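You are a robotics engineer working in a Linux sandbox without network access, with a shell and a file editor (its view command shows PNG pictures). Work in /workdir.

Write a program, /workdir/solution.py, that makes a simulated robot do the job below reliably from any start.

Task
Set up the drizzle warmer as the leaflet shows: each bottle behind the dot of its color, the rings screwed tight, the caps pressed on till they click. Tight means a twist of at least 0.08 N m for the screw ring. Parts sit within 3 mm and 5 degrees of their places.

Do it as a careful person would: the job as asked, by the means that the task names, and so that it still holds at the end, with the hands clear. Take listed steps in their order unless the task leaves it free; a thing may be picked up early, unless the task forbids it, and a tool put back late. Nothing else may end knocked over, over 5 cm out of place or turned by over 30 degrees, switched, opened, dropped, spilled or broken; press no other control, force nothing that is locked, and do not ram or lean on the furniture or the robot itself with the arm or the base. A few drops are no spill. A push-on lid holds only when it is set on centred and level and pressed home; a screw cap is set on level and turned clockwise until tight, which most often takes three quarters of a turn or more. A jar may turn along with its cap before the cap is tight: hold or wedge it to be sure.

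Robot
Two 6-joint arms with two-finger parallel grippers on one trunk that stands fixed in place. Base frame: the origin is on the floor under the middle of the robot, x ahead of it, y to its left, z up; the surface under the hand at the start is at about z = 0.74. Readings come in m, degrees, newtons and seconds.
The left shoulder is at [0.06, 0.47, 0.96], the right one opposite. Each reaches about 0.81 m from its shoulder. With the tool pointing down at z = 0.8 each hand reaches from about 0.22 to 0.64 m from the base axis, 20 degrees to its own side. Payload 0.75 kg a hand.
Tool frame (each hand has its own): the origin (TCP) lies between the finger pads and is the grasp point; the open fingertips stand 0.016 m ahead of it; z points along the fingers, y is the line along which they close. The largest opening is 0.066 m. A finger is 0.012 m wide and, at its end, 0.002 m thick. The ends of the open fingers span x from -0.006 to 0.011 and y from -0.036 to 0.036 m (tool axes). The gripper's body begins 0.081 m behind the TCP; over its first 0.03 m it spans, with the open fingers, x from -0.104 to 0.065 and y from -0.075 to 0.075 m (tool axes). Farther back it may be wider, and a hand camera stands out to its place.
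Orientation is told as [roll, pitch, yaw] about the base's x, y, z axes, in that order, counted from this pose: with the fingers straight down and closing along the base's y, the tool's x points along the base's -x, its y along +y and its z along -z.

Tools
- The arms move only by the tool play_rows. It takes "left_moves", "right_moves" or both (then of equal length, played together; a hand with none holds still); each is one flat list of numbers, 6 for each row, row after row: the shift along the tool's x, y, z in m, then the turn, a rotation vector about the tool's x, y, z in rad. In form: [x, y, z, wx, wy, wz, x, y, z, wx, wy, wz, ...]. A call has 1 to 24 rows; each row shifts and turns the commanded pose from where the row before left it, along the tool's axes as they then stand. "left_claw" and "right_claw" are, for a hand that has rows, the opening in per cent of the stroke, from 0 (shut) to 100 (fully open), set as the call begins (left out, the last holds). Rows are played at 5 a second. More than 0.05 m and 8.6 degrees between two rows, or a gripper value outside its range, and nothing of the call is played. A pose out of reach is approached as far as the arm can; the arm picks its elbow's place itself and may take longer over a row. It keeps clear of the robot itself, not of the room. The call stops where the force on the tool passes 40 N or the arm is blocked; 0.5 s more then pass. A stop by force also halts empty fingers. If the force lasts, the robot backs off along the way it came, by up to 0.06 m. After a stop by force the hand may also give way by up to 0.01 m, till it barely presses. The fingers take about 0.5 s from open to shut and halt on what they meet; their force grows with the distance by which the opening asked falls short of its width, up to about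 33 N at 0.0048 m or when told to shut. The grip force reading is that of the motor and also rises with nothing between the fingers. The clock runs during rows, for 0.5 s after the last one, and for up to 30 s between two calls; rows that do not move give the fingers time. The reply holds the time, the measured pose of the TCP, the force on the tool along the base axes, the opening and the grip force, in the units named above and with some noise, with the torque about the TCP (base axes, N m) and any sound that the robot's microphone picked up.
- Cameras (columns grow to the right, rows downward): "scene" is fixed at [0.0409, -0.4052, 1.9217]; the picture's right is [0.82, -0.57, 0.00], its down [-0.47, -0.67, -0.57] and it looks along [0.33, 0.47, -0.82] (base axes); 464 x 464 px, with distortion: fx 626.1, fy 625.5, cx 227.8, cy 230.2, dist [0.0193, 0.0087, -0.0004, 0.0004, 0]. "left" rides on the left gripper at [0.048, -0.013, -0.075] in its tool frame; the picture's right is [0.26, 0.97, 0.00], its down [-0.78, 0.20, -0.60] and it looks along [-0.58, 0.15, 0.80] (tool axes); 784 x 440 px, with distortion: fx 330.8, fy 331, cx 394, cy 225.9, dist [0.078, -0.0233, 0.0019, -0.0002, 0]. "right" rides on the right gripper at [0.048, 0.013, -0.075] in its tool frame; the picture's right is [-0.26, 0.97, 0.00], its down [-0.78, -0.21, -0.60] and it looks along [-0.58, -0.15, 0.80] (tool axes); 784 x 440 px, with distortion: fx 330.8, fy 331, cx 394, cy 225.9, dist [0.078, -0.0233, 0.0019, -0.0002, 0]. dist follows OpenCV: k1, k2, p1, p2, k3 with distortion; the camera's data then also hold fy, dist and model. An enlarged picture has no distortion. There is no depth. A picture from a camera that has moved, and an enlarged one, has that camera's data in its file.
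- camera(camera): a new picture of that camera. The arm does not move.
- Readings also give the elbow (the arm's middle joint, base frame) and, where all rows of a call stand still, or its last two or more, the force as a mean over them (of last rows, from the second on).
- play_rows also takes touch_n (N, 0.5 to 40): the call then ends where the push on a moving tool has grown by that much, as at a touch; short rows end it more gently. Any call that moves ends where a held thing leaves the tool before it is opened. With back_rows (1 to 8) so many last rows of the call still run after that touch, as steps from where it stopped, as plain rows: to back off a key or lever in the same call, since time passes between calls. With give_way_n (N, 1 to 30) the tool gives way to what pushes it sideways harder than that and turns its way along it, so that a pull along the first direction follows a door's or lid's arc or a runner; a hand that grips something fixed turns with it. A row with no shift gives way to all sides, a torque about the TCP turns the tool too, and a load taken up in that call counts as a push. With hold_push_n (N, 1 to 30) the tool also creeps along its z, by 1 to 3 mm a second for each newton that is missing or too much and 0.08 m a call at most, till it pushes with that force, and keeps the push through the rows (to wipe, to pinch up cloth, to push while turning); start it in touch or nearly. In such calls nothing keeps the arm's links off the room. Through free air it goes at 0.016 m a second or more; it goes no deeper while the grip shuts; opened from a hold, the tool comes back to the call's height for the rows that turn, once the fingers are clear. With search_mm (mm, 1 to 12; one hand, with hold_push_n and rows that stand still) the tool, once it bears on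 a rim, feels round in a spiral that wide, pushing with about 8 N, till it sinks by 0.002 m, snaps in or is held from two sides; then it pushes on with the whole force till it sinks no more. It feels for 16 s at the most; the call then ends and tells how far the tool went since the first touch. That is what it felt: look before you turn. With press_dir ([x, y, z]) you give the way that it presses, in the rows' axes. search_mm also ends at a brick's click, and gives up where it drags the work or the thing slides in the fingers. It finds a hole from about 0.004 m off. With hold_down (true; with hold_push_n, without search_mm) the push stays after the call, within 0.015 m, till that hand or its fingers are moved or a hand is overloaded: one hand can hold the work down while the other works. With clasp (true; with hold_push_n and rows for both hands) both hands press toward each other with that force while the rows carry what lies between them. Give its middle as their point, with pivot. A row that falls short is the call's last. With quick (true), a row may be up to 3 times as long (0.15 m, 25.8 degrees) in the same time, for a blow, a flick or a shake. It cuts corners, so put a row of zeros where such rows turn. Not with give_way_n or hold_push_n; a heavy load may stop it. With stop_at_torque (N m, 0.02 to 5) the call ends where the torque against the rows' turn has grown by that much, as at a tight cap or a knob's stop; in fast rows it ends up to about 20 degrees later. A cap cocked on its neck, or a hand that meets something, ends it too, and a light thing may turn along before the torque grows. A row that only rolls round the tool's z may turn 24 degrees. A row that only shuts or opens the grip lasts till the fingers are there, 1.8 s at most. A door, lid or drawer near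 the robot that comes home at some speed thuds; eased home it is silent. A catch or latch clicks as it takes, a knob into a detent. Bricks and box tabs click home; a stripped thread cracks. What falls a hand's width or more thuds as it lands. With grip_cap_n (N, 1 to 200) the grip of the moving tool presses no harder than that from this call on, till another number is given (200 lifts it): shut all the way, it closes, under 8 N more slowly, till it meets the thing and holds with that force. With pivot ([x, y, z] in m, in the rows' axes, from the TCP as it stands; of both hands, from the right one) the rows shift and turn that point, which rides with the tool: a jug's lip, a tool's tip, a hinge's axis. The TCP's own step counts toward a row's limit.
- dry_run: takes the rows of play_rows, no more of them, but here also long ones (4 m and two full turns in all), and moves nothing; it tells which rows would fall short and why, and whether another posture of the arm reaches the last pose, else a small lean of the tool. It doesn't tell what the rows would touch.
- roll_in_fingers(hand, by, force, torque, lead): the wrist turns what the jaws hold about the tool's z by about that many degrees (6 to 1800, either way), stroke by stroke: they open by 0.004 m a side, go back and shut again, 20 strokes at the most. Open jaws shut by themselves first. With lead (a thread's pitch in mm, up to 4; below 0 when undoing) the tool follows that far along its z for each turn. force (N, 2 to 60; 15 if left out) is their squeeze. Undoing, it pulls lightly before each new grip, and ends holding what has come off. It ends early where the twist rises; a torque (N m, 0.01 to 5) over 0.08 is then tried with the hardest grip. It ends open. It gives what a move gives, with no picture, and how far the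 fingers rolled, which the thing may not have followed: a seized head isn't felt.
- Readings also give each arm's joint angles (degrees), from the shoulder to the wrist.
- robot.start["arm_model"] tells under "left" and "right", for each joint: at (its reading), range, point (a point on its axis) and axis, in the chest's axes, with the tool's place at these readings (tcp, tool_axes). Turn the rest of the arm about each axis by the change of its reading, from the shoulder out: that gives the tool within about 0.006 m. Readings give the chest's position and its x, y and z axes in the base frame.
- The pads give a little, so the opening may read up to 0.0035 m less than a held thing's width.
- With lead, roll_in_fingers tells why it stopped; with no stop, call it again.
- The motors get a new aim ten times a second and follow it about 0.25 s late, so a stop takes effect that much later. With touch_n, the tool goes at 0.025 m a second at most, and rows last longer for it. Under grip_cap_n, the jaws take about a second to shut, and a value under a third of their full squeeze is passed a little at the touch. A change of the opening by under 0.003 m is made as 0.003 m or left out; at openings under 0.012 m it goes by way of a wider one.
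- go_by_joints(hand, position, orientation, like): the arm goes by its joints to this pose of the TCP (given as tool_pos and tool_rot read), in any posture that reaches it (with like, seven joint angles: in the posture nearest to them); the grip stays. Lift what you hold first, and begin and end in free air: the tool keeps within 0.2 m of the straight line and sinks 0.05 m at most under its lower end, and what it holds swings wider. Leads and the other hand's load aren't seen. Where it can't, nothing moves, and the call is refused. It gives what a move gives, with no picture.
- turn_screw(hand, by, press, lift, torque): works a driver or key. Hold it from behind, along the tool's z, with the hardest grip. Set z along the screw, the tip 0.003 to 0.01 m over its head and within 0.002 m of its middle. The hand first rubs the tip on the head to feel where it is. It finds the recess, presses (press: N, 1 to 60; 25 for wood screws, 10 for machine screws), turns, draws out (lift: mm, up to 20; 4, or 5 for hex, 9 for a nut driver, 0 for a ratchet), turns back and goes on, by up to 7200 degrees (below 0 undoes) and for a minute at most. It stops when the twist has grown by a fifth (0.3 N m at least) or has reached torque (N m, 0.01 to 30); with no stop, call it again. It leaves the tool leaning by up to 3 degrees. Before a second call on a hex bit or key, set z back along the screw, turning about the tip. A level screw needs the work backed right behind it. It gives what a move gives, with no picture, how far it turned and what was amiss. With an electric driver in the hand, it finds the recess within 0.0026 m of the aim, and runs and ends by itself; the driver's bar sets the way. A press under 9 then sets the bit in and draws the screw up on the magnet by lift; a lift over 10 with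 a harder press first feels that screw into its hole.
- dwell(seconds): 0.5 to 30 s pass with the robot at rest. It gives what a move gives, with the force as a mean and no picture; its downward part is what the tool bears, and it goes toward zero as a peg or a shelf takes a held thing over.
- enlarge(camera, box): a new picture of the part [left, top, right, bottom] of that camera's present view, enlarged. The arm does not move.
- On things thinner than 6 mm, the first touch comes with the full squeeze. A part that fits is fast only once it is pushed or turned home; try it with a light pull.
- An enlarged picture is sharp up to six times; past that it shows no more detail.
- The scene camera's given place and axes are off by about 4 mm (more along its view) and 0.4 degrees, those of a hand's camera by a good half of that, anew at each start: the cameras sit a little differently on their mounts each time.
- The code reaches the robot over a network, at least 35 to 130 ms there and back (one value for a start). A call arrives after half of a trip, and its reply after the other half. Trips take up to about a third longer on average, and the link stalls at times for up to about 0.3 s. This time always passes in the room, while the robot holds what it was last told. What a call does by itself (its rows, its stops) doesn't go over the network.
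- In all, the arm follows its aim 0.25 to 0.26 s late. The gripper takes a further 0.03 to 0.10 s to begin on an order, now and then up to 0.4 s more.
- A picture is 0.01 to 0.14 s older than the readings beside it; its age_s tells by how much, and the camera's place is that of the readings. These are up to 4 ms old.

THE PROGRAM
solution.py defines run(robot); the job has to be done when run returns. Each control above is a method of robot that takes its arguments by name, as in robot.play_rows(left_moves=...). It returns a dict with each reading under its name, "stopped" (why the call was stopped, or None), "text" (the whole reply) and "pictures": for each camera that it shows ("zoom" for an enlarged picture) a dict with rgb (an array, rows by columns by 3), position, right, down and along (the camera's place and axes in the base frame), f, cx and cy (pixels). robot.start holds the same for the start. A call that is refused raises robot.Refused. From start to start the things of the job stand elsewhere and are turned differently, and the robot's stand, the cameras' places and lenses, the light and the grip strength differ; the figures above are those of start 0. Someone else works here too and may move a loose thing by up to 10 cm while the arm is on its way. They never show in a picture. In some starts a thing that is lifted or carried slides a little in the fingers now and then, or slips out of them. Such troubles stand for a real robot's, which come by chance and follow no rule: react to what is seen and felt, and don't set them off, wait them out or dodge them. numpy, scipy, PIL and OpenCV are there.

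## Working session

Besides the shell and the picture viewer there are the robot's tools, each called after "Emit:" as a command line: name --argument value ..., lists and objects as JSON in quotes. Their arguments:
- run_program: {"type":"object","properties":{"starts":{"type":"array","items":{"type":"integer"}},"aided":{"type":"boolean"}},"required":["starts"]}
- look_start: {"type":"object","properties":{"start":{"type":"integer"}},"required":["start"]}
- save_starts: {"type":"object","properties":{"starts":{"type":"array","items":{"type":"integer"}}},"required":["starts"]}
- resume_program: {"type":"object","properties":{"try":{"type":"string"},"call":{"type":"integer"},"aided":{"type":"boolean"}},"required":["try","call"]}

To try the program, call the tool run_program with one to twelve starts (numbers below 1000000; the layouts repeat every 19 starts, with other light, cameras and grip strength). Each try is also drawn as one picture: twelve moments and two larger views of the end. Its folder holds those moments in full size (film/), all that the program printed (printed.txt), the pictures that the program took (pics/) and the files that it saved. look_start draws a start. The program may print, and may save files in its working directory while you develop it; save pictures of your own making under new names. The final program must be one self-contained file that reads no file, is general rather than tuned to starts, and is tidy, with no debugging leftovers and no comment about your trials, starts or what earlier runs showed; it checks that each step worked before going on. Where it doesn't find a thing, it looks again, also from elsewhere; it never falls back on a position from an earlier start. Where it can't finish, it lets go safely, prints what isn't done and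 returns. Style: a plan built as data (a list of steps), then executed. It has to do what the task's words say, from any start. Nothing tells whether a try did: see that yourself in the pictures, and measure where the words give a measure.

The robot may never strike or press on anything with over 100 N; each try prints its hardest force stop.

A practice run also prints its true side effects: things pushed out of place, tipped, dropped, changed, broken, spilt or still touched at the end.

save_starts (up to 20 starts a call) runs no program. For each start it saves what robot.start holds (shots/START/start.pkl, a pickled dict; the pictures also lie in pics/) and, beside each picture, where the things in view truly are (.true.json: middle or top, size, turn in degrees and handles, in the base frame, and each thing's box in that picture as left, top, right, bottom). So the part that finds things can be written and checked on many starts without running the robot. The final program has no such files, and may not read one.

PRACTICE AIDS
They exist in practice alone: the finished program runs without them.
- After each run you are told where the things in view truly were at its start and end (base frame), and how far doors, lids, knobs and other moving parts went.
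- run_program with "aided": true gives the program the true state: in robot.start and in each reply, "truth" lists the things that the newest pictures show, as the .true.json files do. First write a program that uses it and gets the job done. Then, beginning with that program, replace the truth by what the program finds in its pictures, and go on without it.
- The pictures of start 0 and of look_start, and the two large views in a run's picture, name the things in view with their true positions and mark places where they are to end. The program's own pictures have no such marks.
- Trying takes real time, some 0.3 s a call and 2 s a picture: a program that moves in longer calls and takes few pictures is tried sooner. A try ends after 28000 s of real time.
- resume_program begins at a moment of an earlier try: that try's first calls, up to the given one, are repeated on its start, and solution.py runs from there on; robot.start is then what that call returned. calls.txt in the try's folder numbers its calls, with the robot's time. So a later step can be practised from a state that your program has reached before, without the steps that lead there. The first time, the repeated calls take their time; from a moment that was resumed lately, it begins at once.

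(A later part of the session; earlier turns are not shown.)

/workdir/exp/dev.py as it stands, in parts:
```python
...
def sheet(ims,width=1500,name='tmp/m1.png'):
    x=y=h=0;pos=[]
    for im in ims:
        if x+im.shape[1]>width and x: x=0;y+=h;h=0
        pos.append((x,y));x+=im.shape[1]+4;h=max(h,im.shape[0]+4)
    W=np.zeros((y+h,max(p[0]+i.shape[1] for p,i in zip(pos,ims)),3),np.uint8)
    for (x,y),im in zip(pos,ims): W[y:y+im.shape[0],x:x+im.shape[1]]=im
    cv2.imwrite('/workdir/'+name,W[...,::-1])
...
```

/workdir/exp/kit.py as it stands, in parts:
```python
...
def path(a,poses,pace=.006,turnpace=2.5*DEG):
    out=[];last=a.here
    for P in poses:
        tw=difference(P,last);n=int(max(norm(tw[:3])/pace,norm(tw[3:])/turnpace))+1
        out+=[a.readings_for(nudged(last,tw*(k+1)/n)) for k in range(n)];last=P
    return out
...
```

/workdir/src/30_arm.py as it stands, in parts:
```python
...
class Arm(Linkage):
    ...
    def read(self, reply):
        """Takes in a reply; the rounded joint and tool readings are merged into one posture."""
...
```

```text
truly, at the end (base frame, m): drizzle warmer middle [0.483, 0.181, 0.765], turned -90.0 degrees; warmer liner middle [0.497, 0.18, 0.779], turned -90.0 degrees; warmer cover middle [0.497, 0.18, 0.8], turned -90.0 degrees; pink candy bottle middle [0.497, 0.264, 0.815], turned -90.0 degrees; piping nozzle middle [0.497, 0.264, 0.878], turned -55.0 degrees; white candy bottle middle [0.498, 0.208, 0.815], turned -90.0 degrees; piping nozzle middle [0.497, 0.095, 0.878], turned -33.0 degrees; chocolate bottle middle [0.497, 0.152, 0.815], turned -90.0 degrees; piping nozzle middle [0.497, 0.151, 0.878], turned 100.0 degrees; blue candy bottle middle [0.497, 0.095, 0.815], turned -90.0 degrees; piping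 nozzle middle [0.498, 0.208, 0.878], turned 33.0 degrees; candy thermometer middle [0.289, -0.168, 0.749], turned 87.0 degrees; screw ring middle [0.498, 0.208, 0.86], turned -45.0 degrees; tip cap middle [0.497, 0.264, 0.896], turned -79.0 degrees; screw ring middle [0.497, 0.152, 0.86], turned -105.0 degrees; tip cap middle [0.497, 0.151, 0.896], turned -70.0 degrees
4] [-1.0 -0.7 -0.3]
  take thermometer right [ 286.2   20.0  748.9] lean 79 pitch 38  cost 7.2 -> seat call 1329
    f156 take probe sup 0.75 sh 1.00 d [-0.4  0.8  0.1] [-0.0  0.0  0.2]
    took 26.9 off [-0.7  0.0 -1.1]
    REFUSED go_by_joints it found no way there; nothing moved
thermometer into its hole: the left arm finds no free way
    f157 check_hold probe sup 0.86 sh 0.78 d [-0.5  0.3 -0.7] [ 0.0 -0.0 -0.3]
== 20 thermometer into its hole call 1373 t 1684 cpu 94 mem 241
  take thermometer right [ 290.0 -165.0  748.9] lean 79 pitch 38  cost 7.2 -> seat call 1373
    f158 take probe sup 0.63 sh 1.00 d [-0.4  1.3 -0.0] [-0.0 -0.0 -0.7]
    took 26.9 off [ 1.3  0.0  0.7]
thermometer into its hole: the left arm finds no free way
    f159 check_hold probe sup 0.86 sh 0.79 d [ 0.6 -1.5 -0.2] [-0.2  0.3  1.0]
== 20 thermometer into its hole call 1407 t 1721 cpu 96 mem 246
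  take thermometer right [ 290.0 -165.0  748.9] lean 79 pitch 38  cost 7.2 -> seat call 1407
    f160 take probe sup 0.64 sh 1.00 d [ 0.9  2.5 -0.0] [-0.0 -0.0 -1.0]
    took 26.9 off [ 0.0  0.0 -0.5]
thermometer into its hole: the left arm finds no free way
    f161 check_hold probe sup 0.88 sh 0.78 d [ 0.0 -1.0 -0.7] [-0.1 -0.1  0.6]
== 20 thermometer into its hole call 1447 t 1763 cpu 97 mem 242
  take thermometer right [ 290.0 -165.0  748.9] lean 79 pitch 38  cost 7.2 -> seat call 1447
    f162 take probe sup 0.65 sh 1.00 d [ 0.5  1.4 -0.0] [ 0.0 -0.0 -0.8]
    took 26.9 off [ 0.5  0.0 -0.0]
thermometer into its hole: the left arm finds no free way
    f163 check_hold probe sup 0.87 sh 0.78 d [ 0.2 -1.0 -0.3] [-0.2  0.1  0.6]
== 20 thermometer into its hole call 1481 t 1800 cpu 98 mem 247
  take thermometer right [ 290.0 -165.0  748.9] lean 79 pitch 38  cost 7.2 -> seat call 1481
    f164 take probe sup 0.64 sh 1.00 d [ 0.3  1.8 -0.0] [-0.0 -0.0 -0.8]
    took 26.9 off [ 0.5  0.0 -0.6]
thermometer into its hole: the left arm finds no free way
    f165 check_hold probe sup 0.88 sh 0.79 d [ 0.1 -1.1 -0.5] [-0.2  0.1  0.7]
== 20 thermometer into its hole call 1515 t 1838 cpu 99 mem 250
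  take thermometer right [ 290.0 -165.0  748.9] lean 79 pitch 38  cost 7.2 -> seat call 1515
    f166 take probe sup 0.57 sh 1.00 d [ 0.0 -1.6 -0.0] [-0.0  0.0  1.2]
    took 26.9 off [ 1.6  0.0  0.5]
thermometer into its hole: the left arm finds no free way
    f167 check_hold probe sup 0.87 sh 0.78 d [ 0.4  1.3 -0.2] [ 0.2  0.2 -1.1]
Not done: thermometer into its hole
calls 1551 clock 1879.1 real 2576

start 14: the program ran to its end; ended at 244 s after 210 calls; force stops 9, the hardest at 54 N; side effects: none; picture: runs/045_start14/film.png
truly, at the start (base frame, m): drizzle warmer middle [0.471, 0.181, 0.765], turned -92.0 degrees; warmer liner middle [0.365, 0.083, 0.763], turned -88.0 degrees; warmer cover middle [0.276, 0.182, 0.746], turned -82.0 degrees; pink candy bottle middle [0.378, 0.404, 0.795], turned -99.0 degrees; piping nozzle middle [0.59, -0.204, 0.756], turned 6.0 degrees; white candy bottle middle [0.281, 0.348, 0.795], turned -88.0 degrees; piping nozzle middle [0.301, -0.001, 0.756], turned -71.0 degrees; chocolate bottle middle [0.5, 0.515, 0.795], turned -103.0 degrees; piping nozzle middle [0.573, 0.106, 0.756], turned 102.0 degrees; blue candy bottle middle [0.295, 0.493, 0.795], turned -87.0 degrees; piping nozzle middle [0.599, 0.244, 0.756], turned 168.0 degrees; screw ring middle [0.271, -0.066, 0.747], turned -71.0 degrees; tip cap middle [0.265, -0.147, 0.749], turned -128.0 degrees; screw ring middle [0.352, -0.11, 0.747], turned -121.0 degrees; tip cap middle [0.298, -0.112, 0.747], turned 1.0 degrees; screw ring middle [0.546, -0.128, 0.747], turned -107.0 degrees
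truly, at the end (base frame, m): drizzle warmer middle [0.465, 0.185, 0.765], turned -92.0 degrees; warmer liner middle [0.539, 0.067, 0.806], turned -2.0 degrees; warmer cover middle [0.276, 0.182, 0.746], turned -82.0 degrees; pink candy bottle middle [0.378, 0.404, 0.795], turned -99.0 degrees; piping nozzle middle [0.59, -0.204, 0.756], turned 6.0 degrees; white candy bottle middle [0.281, 0.348, 0.795], turned -88.0 degrees; piping nozzle middle [0.301, -0.001, 0.756], turned -71.0 degrees; chocolate bottle middle [0.5, 0.515, 0.795], turned -103.0 degrees; blue candy bottle middle [0.295, 0.493, 0.795], turned -87.0 degrees; piping nozzle middle [0.599, 0.244, 0.756], turned 168.0 degrees; candy thermometer middle [0.582, 0.382, 0.749], turned -173.0 degrees; screw ring middle [0.271, -0.066, 0.747], turned -71.0 degrees; tip cap middle [0.265, -0.147, 0.749], turned -128.0 degrees; screw ring middle [0.352, -0.11, 0.747], turned -121.0 degrees; tip cap middle [0.298, -0.112, 0.747], turned 1.0 degrees; screw ring middle [0.546, -0.128, 0.747], turned -107.0 degrees
71.3 -179.1  -39.1]
    REFUSED go_by_joints it found no way there; nothing moved
    REFUSED go_by_joints it found no way there; nothing moved
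    REFUSED go_by_joints it found no way there; nothing moved
    drop miss [ 181.1 -181.6  -18.8]
    ! 183 left stopped (left hand): the force on the tool passed its limit at 40 N (the readings are from
    ! 184 left stopped (left hand): the force on the tool passed its limit at 43 N (the readings are from
    ! 185 left stopped (left hand): the force on the tool passed its limit at 48 N (the readings are from
    drop miss [ 181.2 -183.1  -18.4]
    ! 186 left stopped (left hand): the force on the tool passed its limit at 46 N (the readings are from
    ! 187 left stopped (left hand): the force on the tool passed its limit at 48 N (the readings are from
    ! 188 left stopped (left hand): the force on the tool passed its limit at 54 N (the readings are from
    drop miss [ 187.2 -187.3  -18.3]
    settle left [ 187.2 -187.3  -18.3]
    ! 189 left stopped (left hand): the force on the tool passed its limit at 49 N (the readings are from
    ! 190 left stopped (left hand): the force on the tool passed its limit at 53 N (the readings are from
    ! 191 left stopped (left hand): the force on the tool passed its limit at 53 N (the readings are from
    drop miss [ 187.2 -188.7  -23.1]
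== 1 liner into the well call 194 t 225 cpu 46 mem 271
liner into the well: no way is open to bring a liner to its place
== 1 liner into the well call 197 t 228 cpu 46 mem 238
liner into the well: no way is open to bring a liner to its place
== 1 liner into the well call 200 t 232 cpu 46 mem 238
liner into the well: no way is open to bring a liner to its place
== 1 liner into the well call 203 t 235 cpu 46 mem 241
liner into the well: no way is open to bring a liner to its place
== 1 liner into the well call 206 t 238 cpu 46 mem 238
liner into the well: no way is open to bring a liner to its place
Not done: liner into the well; cover onto the liner; hemmed-in parts to the front; bottle behind dot 1; bottle behind dot 2; bottle behind dot 3; bottle behind dot 4; nozzle onto bottle 1; nozzle onto bottle 2; nozzle onto bottle 3; nozzle onto bottle 4; ring screwed tight on bottle 1; ring screwed tight on bottle 2; ring screwed tight on bottle 3; ring screwed tight on bottle 4; cap pressed onto bottle 1; cap pressed onto bottle 2; cap pressed onto bottle 3; cap pressed onto bottle 4; thermometer into its hole
calls 210 clock 244.0 real 701

start 16: the program ran to its end; ended at 1842 s after 1563 calls; force stops 0; side effects: none; picture: runs/045_start16/film.png
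truly, at the start (base frame, m): drizzle warmer middle [0.483, 0.28, 0.765], turned -90.0 degrees; warmer liner middle [0.369, 0.257, 0.763], turned -93.0 degrees; warmer cover middle [0.277, 0.242, 0.746], turned 95.0 degrees; pink candy bottle middle [0.357, 0.491, 0.795], turned -105.0 degrees; piping nozzle middle [0.57, 0.069, 0.756], turned 22.0 degrees; white candy bottle middle [0.256, 0.434, 0.795], turned -66.0 degrees; piping nozzle middle [0.58, 0.262, 0.756], turned -151.0 degrees; chocolate bottle middle [0.424, 0.604, 0.795], turned -87.0 degrees; piping nozzle middle [0.286, -0.089, 0.756], turned 142.0 degrees; blue candy bottle middle [0.35, 0.603, 0.795], turned -113.0 degrees; piping nozzle middle [0.617, -0.027, 0.756], turned -96.0 degrees; candy thermometer middle [0.354, 0.436, 0.749], turned 92.0 degrees; screw ring middle [0.278, 0.02, 0.747], turned -97.0 degrees; tip cap middle [0.396, -0.113, 0.749], turned -110.0 degrees; screw ring middle [0.426, 0.063, 0.747], turned -81.0 degrees; tip cap middle [0.448, -0.089, 0.747], turned -123.0 degrees
truly, at the end (base frame, m): drizzle warmer middle [0.482, 0.281, 0.765], turned -90.0 degrees; warmer liner middle [0.496, 0.28, 0.779], turned -90.0 degrees; warmer cover middle [0.496, 0.281, 0.8], turned 89.0 degrees; pink candy bottle middle [0.497, 0.364, 0.815], turned -90.0 degrees; piping nozzle middle [0.496, 0.252, 0.878], turned 15.0 degrees; white candy bottle middle [0.497, 0.308, 0.815], turned -91.0 degrees; piping nozzle middle [0.497, 0.364, 0.878], turned 25.0 degrees; chocolate bottle middle [0.496, 0.252, 0.815], turned -90.0 degrees; piping nozzle middle [0.496, 0.308, 0.878], turned -152.0 degrees; blue candy bottle middle [0.495, 0.197, 0.815], turned -180.0 degrees; piping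 nozzle middle [0.495, 0.196, 0.878], turned -12.0 degrees; candy thermometer middle [0.45, 0.046, 0.749], turned -101.0 degrees; screw ring middle [0.497, 0.364, 0.86], turned -75.0 degrees; tip cap middle [0.497, 0.364, 0.896], turned -74.0 degrees; screw ring middle [0.497, 0.308, 0.86], turned -68.0 degrees; tip cap middle [0.495, 0.196, 0.896], turned -111.0 degrees
0.66 d [-0.4 -0.1 -0.8] [-0.3  0.2  0.1]
  take thermometer left [ 346.3  231.3  748.9] lean 79 pitch -30  cost 6.2 -> seat call 1364
    f160 take probe sup 0.85 sh 0.67 d [ 0.4 -0.9 -0.3] [-0.0 -0.0 -0.3]
    took 26.9 off [-1.1  0.0 -0.0]
thermometer into its hole: no camera can be brought near enough
    f161 check_hold probe sup 0.89 sh 0.88 d [ 0.2  0.2 -1.2] [ 0.0  0.4  0.1]
== 20 thermometer into its hole call 1398 t 1660 cpu 102 mem 247
  take thermometer left [ 447.5   46.3  748.9] lean 79 pitch -30  cost 6.1 -> seat call 1398
    f162 take probe sup 0.83 sh 0.71 d [-0.4  0.4 -0.1] [ 0.0  0.0  0.3]
    took 26.9 off [ 0.7  0.0 -0.0]
thermometer into its hole: no camera can be brought near enough
    f163 check_hold probe sup 0.91 sh 0.88 d [ 0.6  0.1  0.7] [ 0.0 -0.7  0.0]
== 20 thermometer into its hole call 1430 t 1694 cpu 103 mem 245
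  take thermometer left [ 447.5   46.3  748.9] lean 79 pitch -30  cost 6.1 -> seat call 1430
    f164 take probe sup 0.80 sh 0.68 d [ 1.1 -0.6  0.2] [-0.0  0.0  3.0]
    took 27.5 off [-0.1  0.0  0.3]
thermometer into its hole: no camera can be brought near enough
    f165 check_hold probe sup 0.90 sh 0.89 d [ 0.4 -0.2  1.3] [-0.0 -1.0 -0.2]
== 20 thermometer into its hole call 1462 t 1730 cpu 104 mem 247
  take thermometer left [ 447.5   46.3  748.9] lean 79 pitch -30  cost 6.1 -> seat call 1462
    f166 take probe sup 0.81 sh 0.68 d [ 1.2 -0.7  0.3] [ 0.0 -0.0  6.4]
    took 27.5 off [-0.1  0.0 -0.4]
thermometer into its hole: no camera can be brought near enough
    f167 check_hold probe sup 0.89 sh 0.90 d [ 0.2 -0.1  1.4] [-0.0 -1.2 -0.1]
== 20 thermometer into its hole call 1497 t 1767 cpu 106 mem 235
  take thermometer left [ 447.5   46.3  748.9] lean 79 pitch -30  cost 6.1 -> seat call 1497
    f168 take probe sup 0.62 sh 0.73 d [ 1.9  1.1  0.1] [ 0.0  0.0 -6.5]
    took 26.9 off [ 0.3  0.0 -0.4]
thermometer into its hole: no camera can be brought near enough
    f169 check_hold probe sup 0.91 sh 0.87 d [ 0.6  0.0  1.4] [ 0.0 -1.0 -0.1]
== 20 thermometer into its hole call 1529 t 1802 cpu 107 mem 235
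  take thermometer left [ 447.5   46.3  748.9] lean 79 pitch -30  cost 6.1 -> seat call 1529
    f170 take probe sup 0.82 sh 0.67 d [ 0.9 -2.3 -0.0] [-0.0  0.0  3.8]
    took 26.9 off [ 0.6  0.0  0.0]
thermometer into its hole: no camera can be brought near enough
    f171 check_hold probe sup 0.90 sh 0.89 d [ 2.6  0.5 -0.3] [ 0.1 -0.6  0.3]
Not done: thermometer into its hole
calls 1563 clock 1842.1 real 2181

start 17: the program ran to its end; ended at 284 s after 237 calls; force stops 5, the hardest at 40 N; side effects: none; picture: runs/045_start17/film.png
truly, at the start (base frame, m): drizzle warmer middle [0.483, 0.211, 0.765], turned -90.0 degrees; warmer liner middle [0.358, 0.18, 0.763], turned -90.0 degrees; warmer cover middle [0.26, 0.203, 0.746], turned 94.0 degrees; pink candy bottle middle [0.384, 0.387, 0.795], turned 141.0 degrees; piping nozzle middle [0.268, 0.041, 0.756], turned -5.0 degrees; white candy bottle middle [0.272, 0.394, 0.795], turned -75.0 degrees; piping nozzle middle [0.344, -0.034, 0.756], turned 88.0 degrees; chocolate bottle middle [0.427, 0.49, 0.795], turned -88.0 degrees; piping nozzle middle [0.45, -0.006, 0.756], turned -141.0 degrees; blue candy bottle middle [0.257, 0.482, 0.795], turned -93.0 degrees; piping nozzle middle [0.296, -0.031, 0.756], turned 3.0 degrees; candy thermometer middle [0.473, 0.562, 0.749], turned -60.0 degrees; screw ring middle [0.258, -0.086, 0.747], turned -123.0 degrees; tip cap middle [0.244, -0.155, 0.747], turned -177.0 degrees; screw ring middle [0.352, -0.104, 0.747], turned -80.0 degrees; tip cap middle [0.317, -0.158, 0.747], turned 175.0 degrees
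truly, at the end (base frame, m): drizzle warmer middle [0.479, 0.217, 0.765], turned -92.0 degrees; warmer liner middle [0.468, 0.012, 0.763], turned 0.0 degrees; warmer cover middle [0.26, 0.203, 0.746], turned 94.0 degrees; pink candy bottle middle [0.384, 0.387, 0.795], turned 141.0 degrees; piping nozzle middle [0.268, 0.041, 0.756], turned -5.0 degrees; white candy bottle middle [0.272, 0.394, 0.795], turned -75.0 degrees; piping nozzle middle [0.344, -0.034, 0.756], turned 88.0 degrees; chocolate bottle middle [0.427, 0.49, 0.795], turned -88.0 degrees; piping nozzle middle [0.421, -0.04, 0.756], turned -147.0 degrees; blue candy bottle middle [0.257, 0.482, 0.795], turned -93.0 degrees; piping nozzle middle [0.296, -0.031, 0.756], turned 3.0 degrees; candy thermometer middle [0.473, 0.562, 0.749], turned -60.0 degrees; screw ring middle [0.258, -0.086, 0.747], turned -123.0 degrees; tip cap middle [0.244, -0.155, 0.747], turned -177.0 degrees; screw ring middle [0.352, -0.104, 0.747], turned -80.0 degrees; tip cap middle [0.317, -0.158, 0.747], turned 175.0 degrees
0.0]
liner into the well: the liner does not go into the well
    f26 check_hold liner sup 0.13 sh 0.68 d [ 1.3 -0.0  1.5] [-0.0 -2.0  0.0]
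    f27 check_hold liner sup 0.11 sh 0.65 d [ -6.2  -0.1 -11.8] [-0.2  8.9  0.0]
    ! 198 left stopped (left hand): the force on the tool passed its limit at 40 N (the readings are from
    REFUSED go_by_joints it found no way there; nothing moved
    drop miss [ 169.5 -197.9  -31.3]
    REFUSED go_by_joints it found no way there; nothing moved
    REFUSED go_by_joints it found no way there; nothing moved
    REFUSED go_by_joints it found no way there; nothing moved
    drop miss [ 174.4 -200.7   -9.1]
    ! 208 left stopped (left hand): the force on the tool passed its limit at 40 N (the readings are from
    REFUSED go_by_joints it found no way there; nothing moved
    ! 210 left stopped in row 3 (left hand): the force on the tool passed its limit at 40 N (the readings
    drop miss [ 183.9 -207.0   10.9]
    drop miss [ 199.6 -212.5   20.1]
    settle left [ 199.6 -212.5   20.1]
    ! 215 left stopped (left hand): the force on the tool passed its limit at 40 N (the readings are from
    REFUSED go_by_joints it found no way there; nothing moved
    ! 217 left stopped in row 3 (left hand): the force on the tool passed its limit at 40 N (the readings
    drop miss [ 198.9 -212.9   16.8]
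== 1 liner into the well call 221 t 264 cpu 47 mem 282
liner into the well: no way is open to bring a liner to its place
== 1 liner into the well call 224 t 268 cpu 48 mem 235
liner into the well: no way is open to bring a liner to its place
== 1 liner into the well call 227 t 271 cpu 48 mem 235
liner into the well: no way is open to bring a liner to its place
== 1 liner into the well call 230 t 274 cpu 48 mem 235
liner into the well: no way is open to bring a liner to its place
== 1 liner into the well call 233 t 278 cpu 48 mem 235
liner into the well: no way is open to bring a liner to its place
Not done: liner into the well; cover onto the liner; hemmed-in parts to the front; bottle behind dot 1; bottle behind dot 2; bottle behind dot 3; bottle behind dot 4; nozzle onto bottle 1; nozzle onto bottle 2; nozzle onto bottle 3; nozzle onto bottle 4; ring screwed tight on bottle 1; ring screwed tight on bottle 2; ring screwed tight on bottle 3; ring screwed tight on bottle 4; cap pressed onto bottle 1; cap pressed onto bottle 2; cap pressed onto bottle 3; cap pressed onto bottle 4; thermometer into its hole
calls 237 clock 283.5 real 627

start 19: the program ran to its end; ended at 212 s after 157 calls; force stops 7, the hardest at 58 N; side effects: none; picture: runs/045_start19/film.png
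truly, at the start (base frame, m): drizzle warmer middle [0.533, 0.28, 0.765], turned -90.0 degrees; warmer liner middle [0.406, 0.298, 0.763], turned 91.0 degrees; warmer cover middle [0.308, 0.291, 0.746], turned -91.0 degrees; pink candy bottle middle [0.397, 0.503, 0.795], turned -53.0 degrees; piping nozzle middle [0.581, -0.103, 0.756], turned -163.0 degrees; white candy bottle middle [0.336, 0.449, 0.795], turned 175.0 degrees; piping nozzle middle [0.366, -0.089, 0.756], turned -1.0 degrees; chocolate bottle middle [0.438, 0.562, 0.795], turned -93.0 degrees; piping nozzle middle [0.634, 0.34, 0.756], turned 118.0 degrees; blue candy bottle middle [0.306, 0.578, 0.795], turned -100.0 degrees; piping nozzle middle [0.311, 0.139, 0.756], turned 145.0 degrees; candy thermometer middle [0.43, 0.65, 0.749], turned 52.0 degrees; screw ring middle [0.393, 0.077, 0.747], turned -114.0 degrees; tip cap middle [0.414, -0.004, 0.749], turned -55.0 degrees; screw ring middle [0.389, 0.142, 0.747], turned -68.0 degrees; tip cap middle [0.295, -0.022, 0.749], turned -92.0 degrees
truly, at the end (base frame, m): drizzle warmer middle [0.532, 0.28, 0.765], turned -90.0 degrees; warmer liner middle [0.56, 0.086, 0.765], turned 179.0 degrees; warmer cover middle [0.308, 0.291, 0.746], turned -91.0 degrees; pink candy bottle middle [0.397, 0.503, 0.795], turned -53.0 degrees; piping nozzle middle [0.588, -0.139, 0.756], turned -119.0 degrees; white candy bottle middle [0.336, 0.449, 0.795], turned 175.0 degrees; piping nozzle middle [0.366, -0.089, 0.756], turned -1.0 degrees; chocolate bottle middle [0.438, 0.562, 0.795], turned -93.0 degrees; piping nozzle middle [0.634, 0.34, 0.756], turned 118.0 degrees; blue candy bottle middle [0.306, 0.578, 0.795], turned -100.0 degrees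; piping nozzle middle [0.311, 0.139, 0.756], turned 145.0 degrees; candy thermometer middle [0.43, 0.65, 0.749], turned 52.0 degrees; screw ring middle [0.393, 0.077, 0.747], turned -114.0 degrees; tip cap middle [0.414, -0.004, 0.749], turned -55.0 degrees; screw ring middle [0.389, 0.142, 0.747], turned -68.0 degrees; tip cap middle [0.295, -0.022, 0.749], turned -92.0 degrees
ng moved
    drop miss [ 190.9 -132.3  -40.5]
    REFUSED go_by_joints it found no way there; nothing moved
    ! 122 left stopped in row 3 (left hand): the force on the tool passed its limit at 40 N (the readings
    REFUSED go_by_joints it found no way there; nothing moved
    REFUSED go_by_joints it found no way there; nothing moved
    drop miss [ 193.2 -132.8  -30.4]
    REFUSED go_by_joints it found no way there; nothing moved
    REFUSED go_by_joints it found no way there; nothing moved
    REFUSED go_by_joints it found no way there; nothing moved
    drop miss [ 196.6 -134.0  -30.3]
    ! 133 left stopped (left hand): the force on the tool passed its limit at 47 N (the readings are from
    ! 134 left stopped (left hand): the force on the tool passed its limit at 50 N (the readings are from
    ! 135 left stopped (left hand): the force on the tool passed its limit at 48 N (the readings are from
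    drop miss [ 198.4 -134.4  -30.4]
    settle left [ 198.4 -134.4  -30.4]
    ! 136 left stopped (left hand): the force on the tool passed its limit at 58 N (the readings are from
    ! 137 left stopped (left hand): the force on the tool passed its limit at 49 N (the readings are from
    ! 138 left stopped (left hand): the force on the tool passed its limit at 50 N (the readings are from
    drop miss [ 199.3 -134.7  -35.2]
== 1 liner into the well call 141 t 191 cpu 54 mem 274
liner into the well: no way is open to bring a liner to its place
== 1 liner into the well call 144 t 195 cpu 54 mem 241
liner into the well: no way is open to bring a liner to its place
== 1 liner into the well call 147 t 198 cpu 54 mem 241
liner into the well: no way is open to bring a liner to its place
== 1 liner into the well call 150 t 202 cpu 54 mem 241
liner into the well: no way is open to bring a liner to its place
== 1 liner into the well call 153 t 206 cpu 54 mem 241
liner into the well: no way is open to bring a liner to its place
Not done: liner into the well; cover onto the liner; hemmed-in parts to the front; bottle behind dot 1; bottle behind dot 2; bottle behind dot 3; bottle behind dot 4; nozzle onto bottle 1; nozzle onto bottle 2; nozzle onto bottle 3; nozzle onto bottle 4; ring screwed tight on bottle 1; ring screwed tight on bottle 2; ring screwed tight on bottle 3; ring screwed tight on bottle 4; cap pressed onto bottle 1; cap pressed onto bottle 2; cap pressed onto bottle 3; cap pressed onto bottle 4; thermometer into its hole
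calls 157 clock 211.9 real 311
```

```bash
cd /workdir
cat > exp/sum.sh <<'EOF'
#!/bin/bash
# sum.sh RUN : setbacks and oddities per start
for d in $(ls -d /workdir/runs/$1_start* | sort -V); do f=$d/log.txt; [ -f $f ] || f=$d/printed.txt
echo "# ${d##*/}: $(grep -v '^ \|^==\|^Not done' $f | cut -c1-110 | sed 's/^[a-z0-9 -]*: //' | uniq -c | sed 's/^ *1 //; s/^ *//' | tr '\n' ';' | cut -c1-${2:-600})"; done
EOF
chmod +x exp/sum.sh; exp/sum.sh 045; for s in 5 17 19 1 3 4; do echo "# $s"; awk '/== 1 /{p=1} /== 2 /{p=0} p' runs/045_start$s/printed.txt | head -14 | cut -c1-110; done; cat exp/sh.py
```

```text
# 045_start1: the cover is not where it was;the nozzle is not where it was;6 the left arm finds no free way;calls 1780 clock 2165.7 real 2661;
# 045_start2: a cap is nowhere to be seen;6 no way is open to bring a liner to its place;calls 234 clock 321.8 real 624;
# 045_start3: 6 the left arm finds no free way;calls 1658 clock 2122.4 real 2518;
# 045_start4: 6 no camera can be brought near enough;calls 1443 clock 1750.8 real 2314;
# 045_start5: the liner does not go into the well;5 no way is open to bring a liner to its place;calls 251 clock 284.2 real 605;
# 045_start6: 6 no camera can be brought near enough;calls 1545 clock 1871.8 real 2480;
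# 045_start8: the liner cannot be made out between the fingers;5 no way is open to bring a liner to its place;calls 120 clock 157.6 real 306;
# 045_start9: 6 the left arm finds no free way;calls 1551 clock 1879.1 real 2576;
# 045_start14: the liner does not go into the well;5 no way is open to bring a liner to its place;calls 210 clock 244.0 real 701;
# 045_start16: the liner slipped out of the fingers;6 no camera can be brought near enough;calls 1563 clock 1842.1 real 2181;
# 045_start17: the liner does not go into the well;5 no way is open to bring a liner to its place;calls 237 clock 283.5 real 627;
# 045_start19: the liner cannot be made out between the fingers;5 no way is open to bring a liner to its place;calls 157 clock 211.9 real 311;
# 5
== 1 liner into the well call 72 t 102 cpu 50 mem 288
  take liner left [ 368.9  147.7  762.8] lean 0 pitch 0  cost 1.5 -> seat call 72
    f1 take liner sup 0.54 sh 0.66 d [-0.1 -0.2  0.3] [ 0.0  0.0  0.1]
    took 49.3 off [-0.2  0.0 -0.6]
    f2 check_hold liner sup 0.39 sh 0.67 d [ 0.1  0.1  0.2] [-0.2  0.0  0.2]
    f3 sight_warmer warmer sup 0.86 sh 0.33 d [ 0.2  0.2  0.0] [ 0.0  0.0  0.1]
    tip_in [ -1.3   0.8 -11.1] [ 0.2  0.2  0.3] F [-12.7   5.5   2.8]
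    lower miss [ -0.0   0.6 -10.1] F [-21.7  10.7  22.9]
    f4 check_hold liner sup 0.10 sh 0.67 d [ 0.2  0.6 -1.0] [ 0.9 -0.0  0.1]
    f5 check_hold liner sup 0.39 sh 0.67 d [-0.1  4.1 -2.3] [ 7.7 -0.3 -0.4]
    f6 sight_warmer warmer sup 0.84 sh 0.38 d [-0.6  0.4  0.0] [ 0.0  0.0 -0.3]
    tip_in [ -1.4   0.9 -13.2] [ 0.2  0.0  0.1] F [-8.9  4.3  2.1]
    lower miss [  0.5   0.7 -11.5] F [-11.2   7.1  24.7]
    f7 check_hold liner sup 0.04 sh 0.67 d [-0.0  0.5 -0.4] [ 0.6 -0.0  0.0]
# 17
== 1 liner into the well call 78 t 115 cpu 45 mem 283
  take liner left [ 358.9  182.8  762.8] lean 0 pitch 0  cost 1.6 -> seat call 78
    f1 take liner sup 0.62 sh 0.64 d [-0.0  0.5  0.1] [ 0.0  0.0  0.1]
    took 49.4 off [ 0.1  0.0 -0.0]
    f2 check_hold liner sup 0.44 sh 0.65 d [ 0.0 -0.7 -0.6] [-0.2  0.0 -0.0]
    f3 sight_warmer warmer sup 0.86 sh 0.32 d [ 0.3  0.3 -0.2] [ 0.0  0.0  0.1]
    tip_in [ -1.5   0.7 -13.8] [ 0.1  0.2 -0.3] F [-12.6   7.8   0.4]
    lower miss [ 1.0  0.4 -0.2] F [-11.5   6.1   4.4]
    f4 check_hold liner sup 0.07 sh 0.65 d [-0.0  0.2 -0.2] [ 0.2 -0.0 -0.0]
    f5 check_hold liner sup 0.26 sh 0.55 d [ 0.2 -0.4 13.1] [-0.9  0.0  0.0]
    f6 check_hold liner sup 0.01 sh 0.55 d [ 0.0 -0.0  0.2] [-0.0  0.0 -0.0]
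    f7 check_hold liner sup 0.41 sh 0.66 d [  0.2   0.1 -12.2] [ 2.3  0.0 -0.0]
    f8 sight_warmer warmer sup 0.93 sh 0.37 d [-0.5 -0.7 -0.1] [ 0.0  0.0 -0.2]
    tip_in [ -0.7   0.1 -11.9] [ 0.2  0.2 -0.2] F [-13.3   7.2   0.9]
# 19
== 1 liner into the well call 73 t 112 cpu 52 mem 288
  take liner left [ 407.2  300.0  762.7] lean 0 pitch 0  cost 1.1 -> seat call 73
    f1 take liner sup 0.53 sh 0.66 d [ 0.3  0.1  0.3] [ 0.0  0.0 -0.0]
    took 49.4 off [-0.4  0.0 -0.8]
    f2 check_hold liner sup 0.38 sh 0.66 d [ 0.1  0.1 -0.0] [ 0.1  0.0  0.3]
    f3 sight_warmer warmer sup 0.82 sh 0.33 d [ 0.3  0.3 -0.1] [ 0.0  0.0  0.0]
    tip_in [ -2.1   0.6 -15.0] [ 0.2  0.6 -0.2] F [-15.1   5.3   1.0]
    lower miss [ 1.6  0.5  1.4] F [-14.3   5.7   2.7]
    f4 check_hold liner sup 0.06 sh 0.66 d [ 0.0  0.4 -0.4] [ 0.5 -0.0 -0.0]
    f5 check_hold liner sup 0.21 sh 0.58 d [  0.3   0.1  12.3] [-0.1 -0.0  0.0]
    f6 check_hold liner sup 0.01 sh 0.57 d [-0.0 -0.0  0.1] [-0.0 -0.0 -0.0]
    f7 check_hold liner sup 0.18 sh 0.67 d [-0.1  1.2 -6.9] [ 4.8 -0.0 -0.1]
liner into the well: the liner cannot be made out between the fingers
    f8 check_hold liner sup 0.22 sh 0.63 d [-0.1  1.0 -2.0] [-0.3  0.2  0.1]
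# 1
== 1 liner into the well call 87 t 126 cpu 50 mem 307
  take liner left [ 372.1  156.8  762.6] lean 0 pitch 0  cost 1.3 -> seat call 87
    f1 take liner sup 0.55 sh 0.63 d [ 0.2  0.0  0.2] [ 0.0  0.0 -0.1]
    took 49.3 off [ 0.6  0.0  0.1]
    f2 check_hold liner sup 0.38 sh 0.64 d [ 0.1 -0.1  0.2] [-0.1 -0.0  0.3]
    f3 sight_warmer warmer sup 0.92 sh 0.31 d [ 0.5  0.2  0.4] [ 0.0  0.0 -0.1]
    tip_in [ -0.8  -0.1 -14.7] [ 0.1  0.3 -0.2] F [-20.5  13.2   0.5]
    lower miss [ 0.7  0.8  0.4] F [-11.2   7.3   4.4]
    f4 check_hold liner sup 0.09 sh 0.64 d [-0.0  0.1 -0.2] [ 0.1 -0.0 -0.0]
    f5 check_hold liner sup 0.09 sh 0.64 d [ 0.0 -0.1 -0.6] [-0.1 -0.0 -0.0]
# 3
== 1 liner into the well call 64 t 96 cpu 47 mem 265
  take liner left [ 338.7  181.7  762.7] lean 0 pitch 0  cost 1.1 -> seat call 64
    f1 take liner sup 0.60 sh 0.65 d [-0.2 -0.1 -0.2] [ 0.0  0.0  0.1]
    took 49.4 off [ 0.3  0.0 -0.3]
    f2 check_hold liner sup 0.37 sh 0.66 d [ 0.2 -0.9 -0.6] [-0.3  0.0  0.0]
    f3 sight_warmer warmer sup 0.88 sh 0.31 d [-0.4  0.6 -0.2] [ 0.0  0.0  0.1]
    drop miss [ 1.9 -1.3  4.1]
    tip_in [ -0.8   1.2 -15.2] [ 0.4  0.3 -0.2] F [-16.9  10.3  -0.5]
    lower miss [-0.0  0.3 -0.2] F [-13.7   8.2   1.9]
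    f4 check_hold liner sup 0.10 sh 0.66 d [ 0.1 -0.7  0.4] [-0.7 -0.1  0.0]
    f5 check_hold liner sup 0.11 sh 0.66 d [ 0.1 -1.7 -1.4] [-1.6 -0.1  0.0]
# 4
== 1 liner into the well call 73 t 106 cpu 51 mem 285
  take liner left [ 363.2  183.6  762.7] lean 0 pitch 0  cost 1.0 -> seat call 73
    f1 take liner sup 0.49 sh 0.64 d [-0.2  0.5 -0.0] [ 0.0  0.0  0.1]
    took 49.3 off [ 0.1  0.0  0.1]
    f2 check_hold liner sup 0.30 sh 0.65 d [ 0.1 -0.3 -0.1] [-0.2 -0.0 -0.1]
    f3 sight_warmer warmer sup 0.90 sh 0.37 d [ 0.6  0.5 -0.1] [ 0.0  0.0  0.2]
    tip_in [ -1.3   0.3 -12.6] [-0.1  0.2 -0.0] F [-14.3   6.3   0.2]
    lower miss [ 0.2  0.4  1.8] F [-14.3   6.2   3.1]
    f4 check_hold liner sup 0.07 sh 0.65 d [ 0.0 -0.1  0.1] [-0.1 -0.1 -0.0]
    f5 check_hold liner sup 0.07 sh 0.65 d [ 0.0 -0.1 -0.1] [-0.3 -0.1 -0.0]
import sys,glob
exec(open('/workdir/exp/dev.py').read())
run=glob.glob('/workdir/runs/%s*'%sys.argv[1])[0];ims=[]
for n in sys.argv[2:]:
    for f in sorted(glob.glob(run+'/f%03d_*.jpg'%int(n))): ims.append(cv2.resize(cv2.imread(f)[...,::-1],None,fx=.75,fy=.75,interpolation=cv2.INTER_AREA))
sheet(ims,1780)
```

```bash
cd /workdir && cat > exp/sh.py <<'EOF'
import sys,glob
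exec(open('/workdir/exp/dev.py').read())
# sh.py RUN n n .. RUN n ..   (RUN contains '_')
ims=[]
for a in sys.argv[1:]:
    if '_' in a: run='/workdir/runs/'+a;continue
    fs=sorted(glob.glob(run+'/pics/%03d_*.png'%int(a[1:]))) if a[0]=='p' else sorted(glob.glob(run+'/f%03d_*.jpg'%int(a)))
    for f in fs: ims.append(cv2.resize(cv2.imread(f)[...,::-1],None,fx=.75,fy=.75,interpolation=cv2.INTER_AREA))
sheet(ims,1780)
EOF
python exp/sh.py 045_start17 2 4 5 045_start8 1 2 5 045_start5 4 5 045_start16 2; awk '/== 1 /{p=1} /== 2 /{p=0} p' runs/045_start16/printed.txt | head -30 | cut -c1-150;  awk '/== 1 /{p=1} /== 2 /{p=0} p' runs/045_start14/printed.txt | head -12 | cut -c1-150
```

```text
== 1 liner into the well call 88 t 124 cpu 47 mem 292
  take liner left [ 368.2  257.0  762.7] lean 0 pitch 0  cost 1.1 -> seat call 88
    f1 take liner sup 0.53 sh 0.63 d [-0.2 -0.3  0.2] [ 0.0  0.0  0.1]
    took 50.2 off [ 0.4  0.0  0.2]
    ! 104 left stopped in row 1 (left hand): the held thing left the tool; the commanded pose is now the 
liner into the well: the liner slipped out of the fingers
== 1 liner into the well call 107 t 145 cpu 47 mem 244
    find liner [(0.3, 0)]
  inspect liner [ 368.0  257.1  784.8] True [ 367.1  257.9  762.7] lean 0
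  take liner left [ 367.1  257.9  762.7] lean 0 pitch 0  cost 1.1 -> seat call 116
    f2 take liner sup 0.54 sh 0.64 d [ 0.2 -0.3  0.3] [ 0.0  0.0  0.1]
    took 49.5 off [ 0.0  0.0 -0.1]
    f3 check_hold liner sup 0.36 sh 0.65 d [ 0.0 -0.2  0.1] [-0.1  0.0  0.1]
    f4 sight_warmer warmer sup 0.89 sh 0.39 d [-0.0  0.2 -0.1] [ 0.0  0.0  0.1]
    settle left [ 0.5  0.1  0.9]
    tip_in [ -2.4   0.1 -14.7] [ 0.1  0.5 -0.0] F [-11.2   3.0   1.8]
    lower miss [ 1.2 -0.2 -0.2] F [-8.9  3.5  2.8]
    f5 check_hold liner sup 0.06 sh 0.65 d [-0.0  0.2 -0.3] [ 0.2 -0.0  0.0]
    f6 check_hold liner sup 0.21 sh 0.59 d [ 0.3 -0.1 14.0] [-0.1 -0.0  0.0]
    f7 check_hold liner sup 0.02 sh 0.59 d [-0.0 -0.0 -0.0] [-0.0 -0.0  0.0]
    f8 check_hold liner sup 0.24 sh 0.66 d [  0.0   1.2 -10.4] [ 4.4 -0.0 -0.2]
    f9 sight_warmer warmer sup 0.95 sh 0.35 d [-0.8  0.0 -0.1] [ 0.0  0.0 -0.1]
    tip_in [ -1.7  -0.3 -14.5] [ 0.2  0.5  0.0] F [-10.1   2.6   0.7]
    lower miss [ 0.6  0.2  0.5] F [-10.2   1.8   2.2]
    f10 check_hold liner sup 0.02 sh 0.66 d [ 0.0 -0.1  0.1] [-0.1 -0.0 -0.0]
    f11 check_hold liner sup 0.17 sh 0.66 d [ 0.2 -0.2  9.6] [-0.2  0.0  0.0]
== 1 liner into the well call 64 t 92 cpu 43 mem 267
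  take liner left [ 363.3   78.5  762.6] lean 0 pitch 0  cost 2.2 -> seat call 64
    f1 take liner sup 0.49 sh 0.66 d [-0.1 -0.3 -0.0] [ 0.0  0.0 -0.2]
    took 49.3 off [-0.2  0.0 -0.9]
    f2 check_hold liner sup 0.33 sh 0.66 d [ 0.1 -0.4  0.1] [-0.4  0.0  0.2]
    f3 sight_warmer warmer sup 0.79 sh 0.33 d [-0.2  0.3 -0.2] [ 0.0  0.0 -0.0]
    tip_in [ -1.8   0.5 -13.8] [ 0.1  0.3 -0.1] F [-12.3   7.4   0.4]
    lower miss [ 1.5 -0.5  1.4] F [-12.9   9.1   1.4]
    f4 check_hold liner sup 0.06 sh 0.66 d [ 0.0  0.2 -0.5] [ 0.2 -0.0  0.0]
    f5 check_hold liner sup 0.24 sh 0.55 d [ 0.3 -0.1 14.0] [-0.2  0.0  0.0]
    f6 check_hold liner sup 0.03 sh 0.54 d [ 0.1 -0.1  0.4] [-0.3  0.0  0.0]
    f7 check_hold liner sup 0.23 sh 0.67 d [  0.1   0.4 -10.6] [ 3.1 -0.1 -0.1]
```

View /workdir/tmp/m1.png

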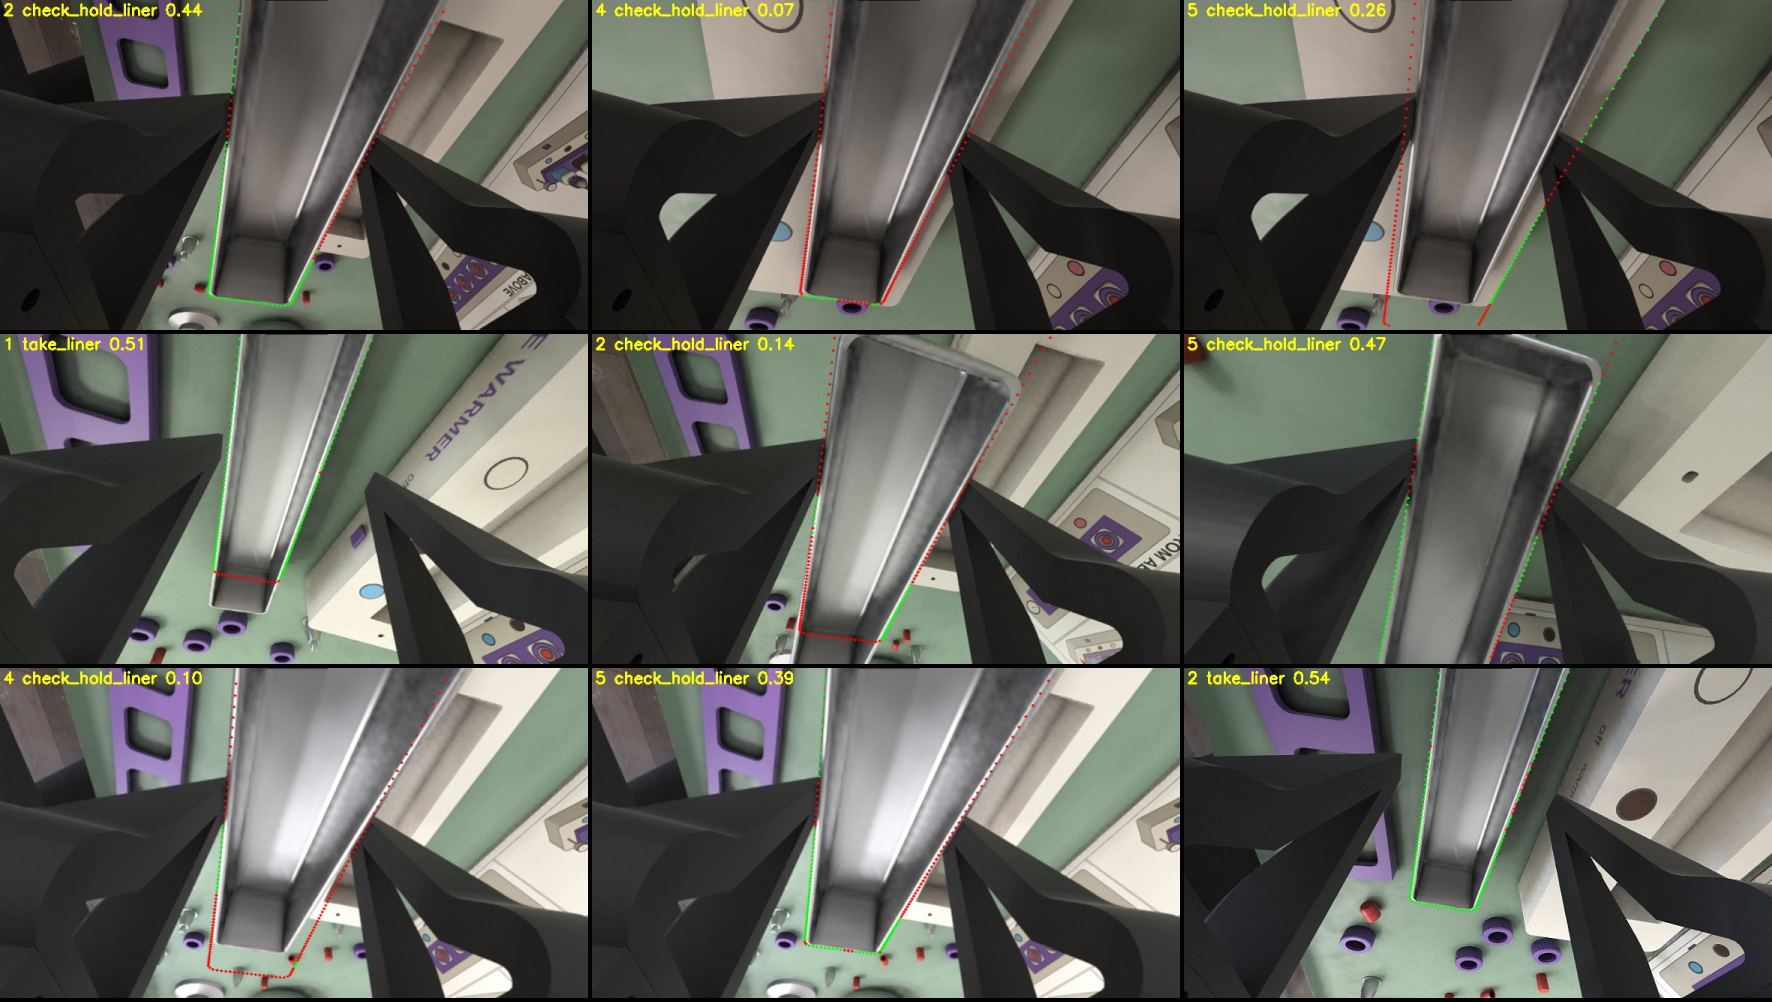

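```bash
cd /workdir && cat > exp/odd.py <<'EOF'
import re,sys,glob,os
for d in sorted(glob.glob('/workdir/runs/%s_start*'%sys.argv[1]),key=lambda d:int(d.split('start')[1])):
    if len(sys.argv)>2 and d.split('start')[1] not in sys.argv[2:]: continue
    f=d+'/log.txt' if os.path.exists(d+'/log.txt') else d+'/printed.txt';L=open(f).read().split('\n');step='';out=[];n={}
    for l in L:
        if l.startswith('=='): step=l.split()[1];call=l.split('call ')[1].split()[0];n={};continue
        m=re.match(r'\s+(f\d+) (\w+) (\w+) sup (\S+) sh \S+ d \[(.*?)\] \[(.*?)\]',l)
        if m:
            t,r=[[float(x) for x in m[k].split()] for k in(5,6)]
            if m[3]=='liner' or step=='20' and len(sys.argv)==2: continue
            if float(m[4])<.45 or max(map(abs,t))>3 or max(map(abs,r[:2]))>4: out.append('%s:%s %s %s %s %s %s'%(step,m[1],m[2],m[3],m[4],[round(x) for x in t],[round(x) for x in r]))
        for k in('set_on','tip_in'):
            if l.strip().startswith(k):
                n[k]=n.get(k,0)+1
                if n[k]>1 and step!='1': out.append('%s:%s#%d'%(step,k,n[k]))
        if 'pressed False' in l or 'stopped' in l and step!='1': out.append(step+':'+l.strip()[:60])
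        if l.startswith('    yaw') and abs(float(l.split()[1]))>3: out.append(step+':'+l.strip())
    print('#',d.split('_')[-1],'; '.join(out).replace(', ',','))
EOF
python exp/odd.py 045; grep -A8 -B4 "cover is not where\|nozzle is not where" runs/045_start1/printed.txt | cut -c1-130 | head -34; grep -h "turned [0-9]" runs/045_start*/printed.txt | sed 's/.*turned//' | tr '\n' ' '; grep -h "^== " runs/045_start4/printed.txt | awk '{printf "%s:%s ",$2,$(NF-6)}'
```

```text
# start1 7:f21 sight_cover cover 0.00 [-2,1,0] [0,0,0]; 10:f46 take nozzle 0.20 [6,-2,0] [0,0,0]; 11:set_on#2; 11:set_on#3; 11:f54 check_hold nozzle 0.89 [-1,1,0] [4,5,0]; 11:set_on#4; 10:set_on#2; 13:f90 look_over bottle 0.52 [3,-1,0] [0,0,2]; 13:f94 look_over nozzle 0.66 [3,-2,0] [0,1,0]; 13:f95 look_over ring 0.58 [3,-1,1] [-1,1,0]; 17:f130 sight_top spout 0.70 [3,-1,0] [0,0,0]
# start2 
# start3 8:set_on#2; 9:f37 sight_top neck 0.71 [1,4,0] [0,0,0]; 9:set_on#2; 10:set_on#2; 12:f78 look_over nozzle 0.61 [-3,0,0] [-1,0,0]
# start4 5:f16 check_hold bottle 0.70 [-3,1,0] [1,2,0]; 5:tip_in#2; 19:f136 take cap 0.76 [-4,0,0] [0,0,0]
# start5 
# start6 5:tip_in#2; 10:set_on#2; 19:f142 take cap 0.82 [4,2,0] [0,0,0]
# start8 
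# start9 8:f25 check_hold nozzle 0.92 [-2,1,1] [4,9,0]; 8:set_on#2
# start14 
# start16 17:f122 sight_top spout 0.84 [0,3,0] [0,0,0]
# start17 
# start19 
    f19 take bottle sup 0.61 sh 0.77 d [ 0.1 -1.3  0.0] [ 0.0  0.0 -0.8]
    took 22.0 off [ 0.2  0.0  0.3]
    f20 check_hold bottle sup 0.76 sh 0.86 d [ 0.8 -0.6 -0.0] [-0.3 -0.2 -0.4]
    f21 sight_cover cover sup 0.00 sh 0.00 d [-1.7  0.6 -0.3] [ 0.0  0.0 -0.5]
bottle behind dot 4: the cover is not where it was
    f22 check_hold bottle sup 0.74 sh 0.85 d [ 0.1 -0.0 -0.1] [ 0.0 -0.0 -0.2]
== 7 bottle behind dot 4 call 305 t 358 cpu 58 mem 286
    find warmer [(0.36, 0)]
  inspect warmer [ 523.3  148.4  765.4] True [ 522.1  148.3  764.9] lean 0
  take bottle left [ 303.8  132.5  795.0] lean 0 pitch 15  cost 1.5 -> seat call 314
    f23 take bottle sup 0.69 sh 0.70 d [-1.4 -0.3 -0.1] [ 0.0  0.0 -0.9]
    took 22.0 off [-0.7  0.0 -0.6]
    f24 check_hold bottle sup 0.76 sh 0.85 d [ 1.4  0.1 -0.2] [-0.1 -0.8  0.3]
--
    f45 check_hold nozzle sup 0.85 sh 0.77 d [-0.4 -0.6  0.7] [-0.0 -0.3  0.0]
  take nozzle left [340.0  -1.2 756.5] lean 0 pitch 7  cost 0.5 -> seat call 467
    f46 take nozzle sup 0.20 sh 1.00 d [ 6.1 -1.9  0.0] [ 0.0  0.0  0.0]
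    opening 31.0
nozzle onto bottle 3: the nozzle is not where it was
== 11 nozzle onto bottle 4 call 475 t 536 cpu 66 mem 238
    find nozzle [(0.33, 105)]
  inspect nozzle [340.0  -1.2 756.5] False [340.0  -1.2 756.5] lean 0
    find nozzle [(0.81, 0), (0.44, 0), (0.39, 0)]
    find nozzle [(0.62, 0)]
  inspect nozzle [425.5 -14.8 756.3] True [425.1 -14.9 756.7] lean 0
  take nozzle left [425.1 -14.9 756.7] lean 0 pitch 22  cost 2.2 -> seat call 514
    f47 take nozzle sup 0.67 sh 1.00 d [-1.3  1.4  0.4] [ 0.0  0.0  0.0]
 1110  1120  1120  1145  1105  1130  1115  1110  1135  1120  1120  1120  1120  1120  1120  1115  1120  1105  1120  1115  1105  1125  1110  1115 0:0 1:73 2:109 3:138 4:138 5:176 6:230 7:271 8:309 9:347 10:394 11:432 12:505 13:622 14:729 15:839 16:957 17:1005 18:1060 19:1132 20:1214 20:1276 20:1309 20:1342 20:1375 20:1408 
```

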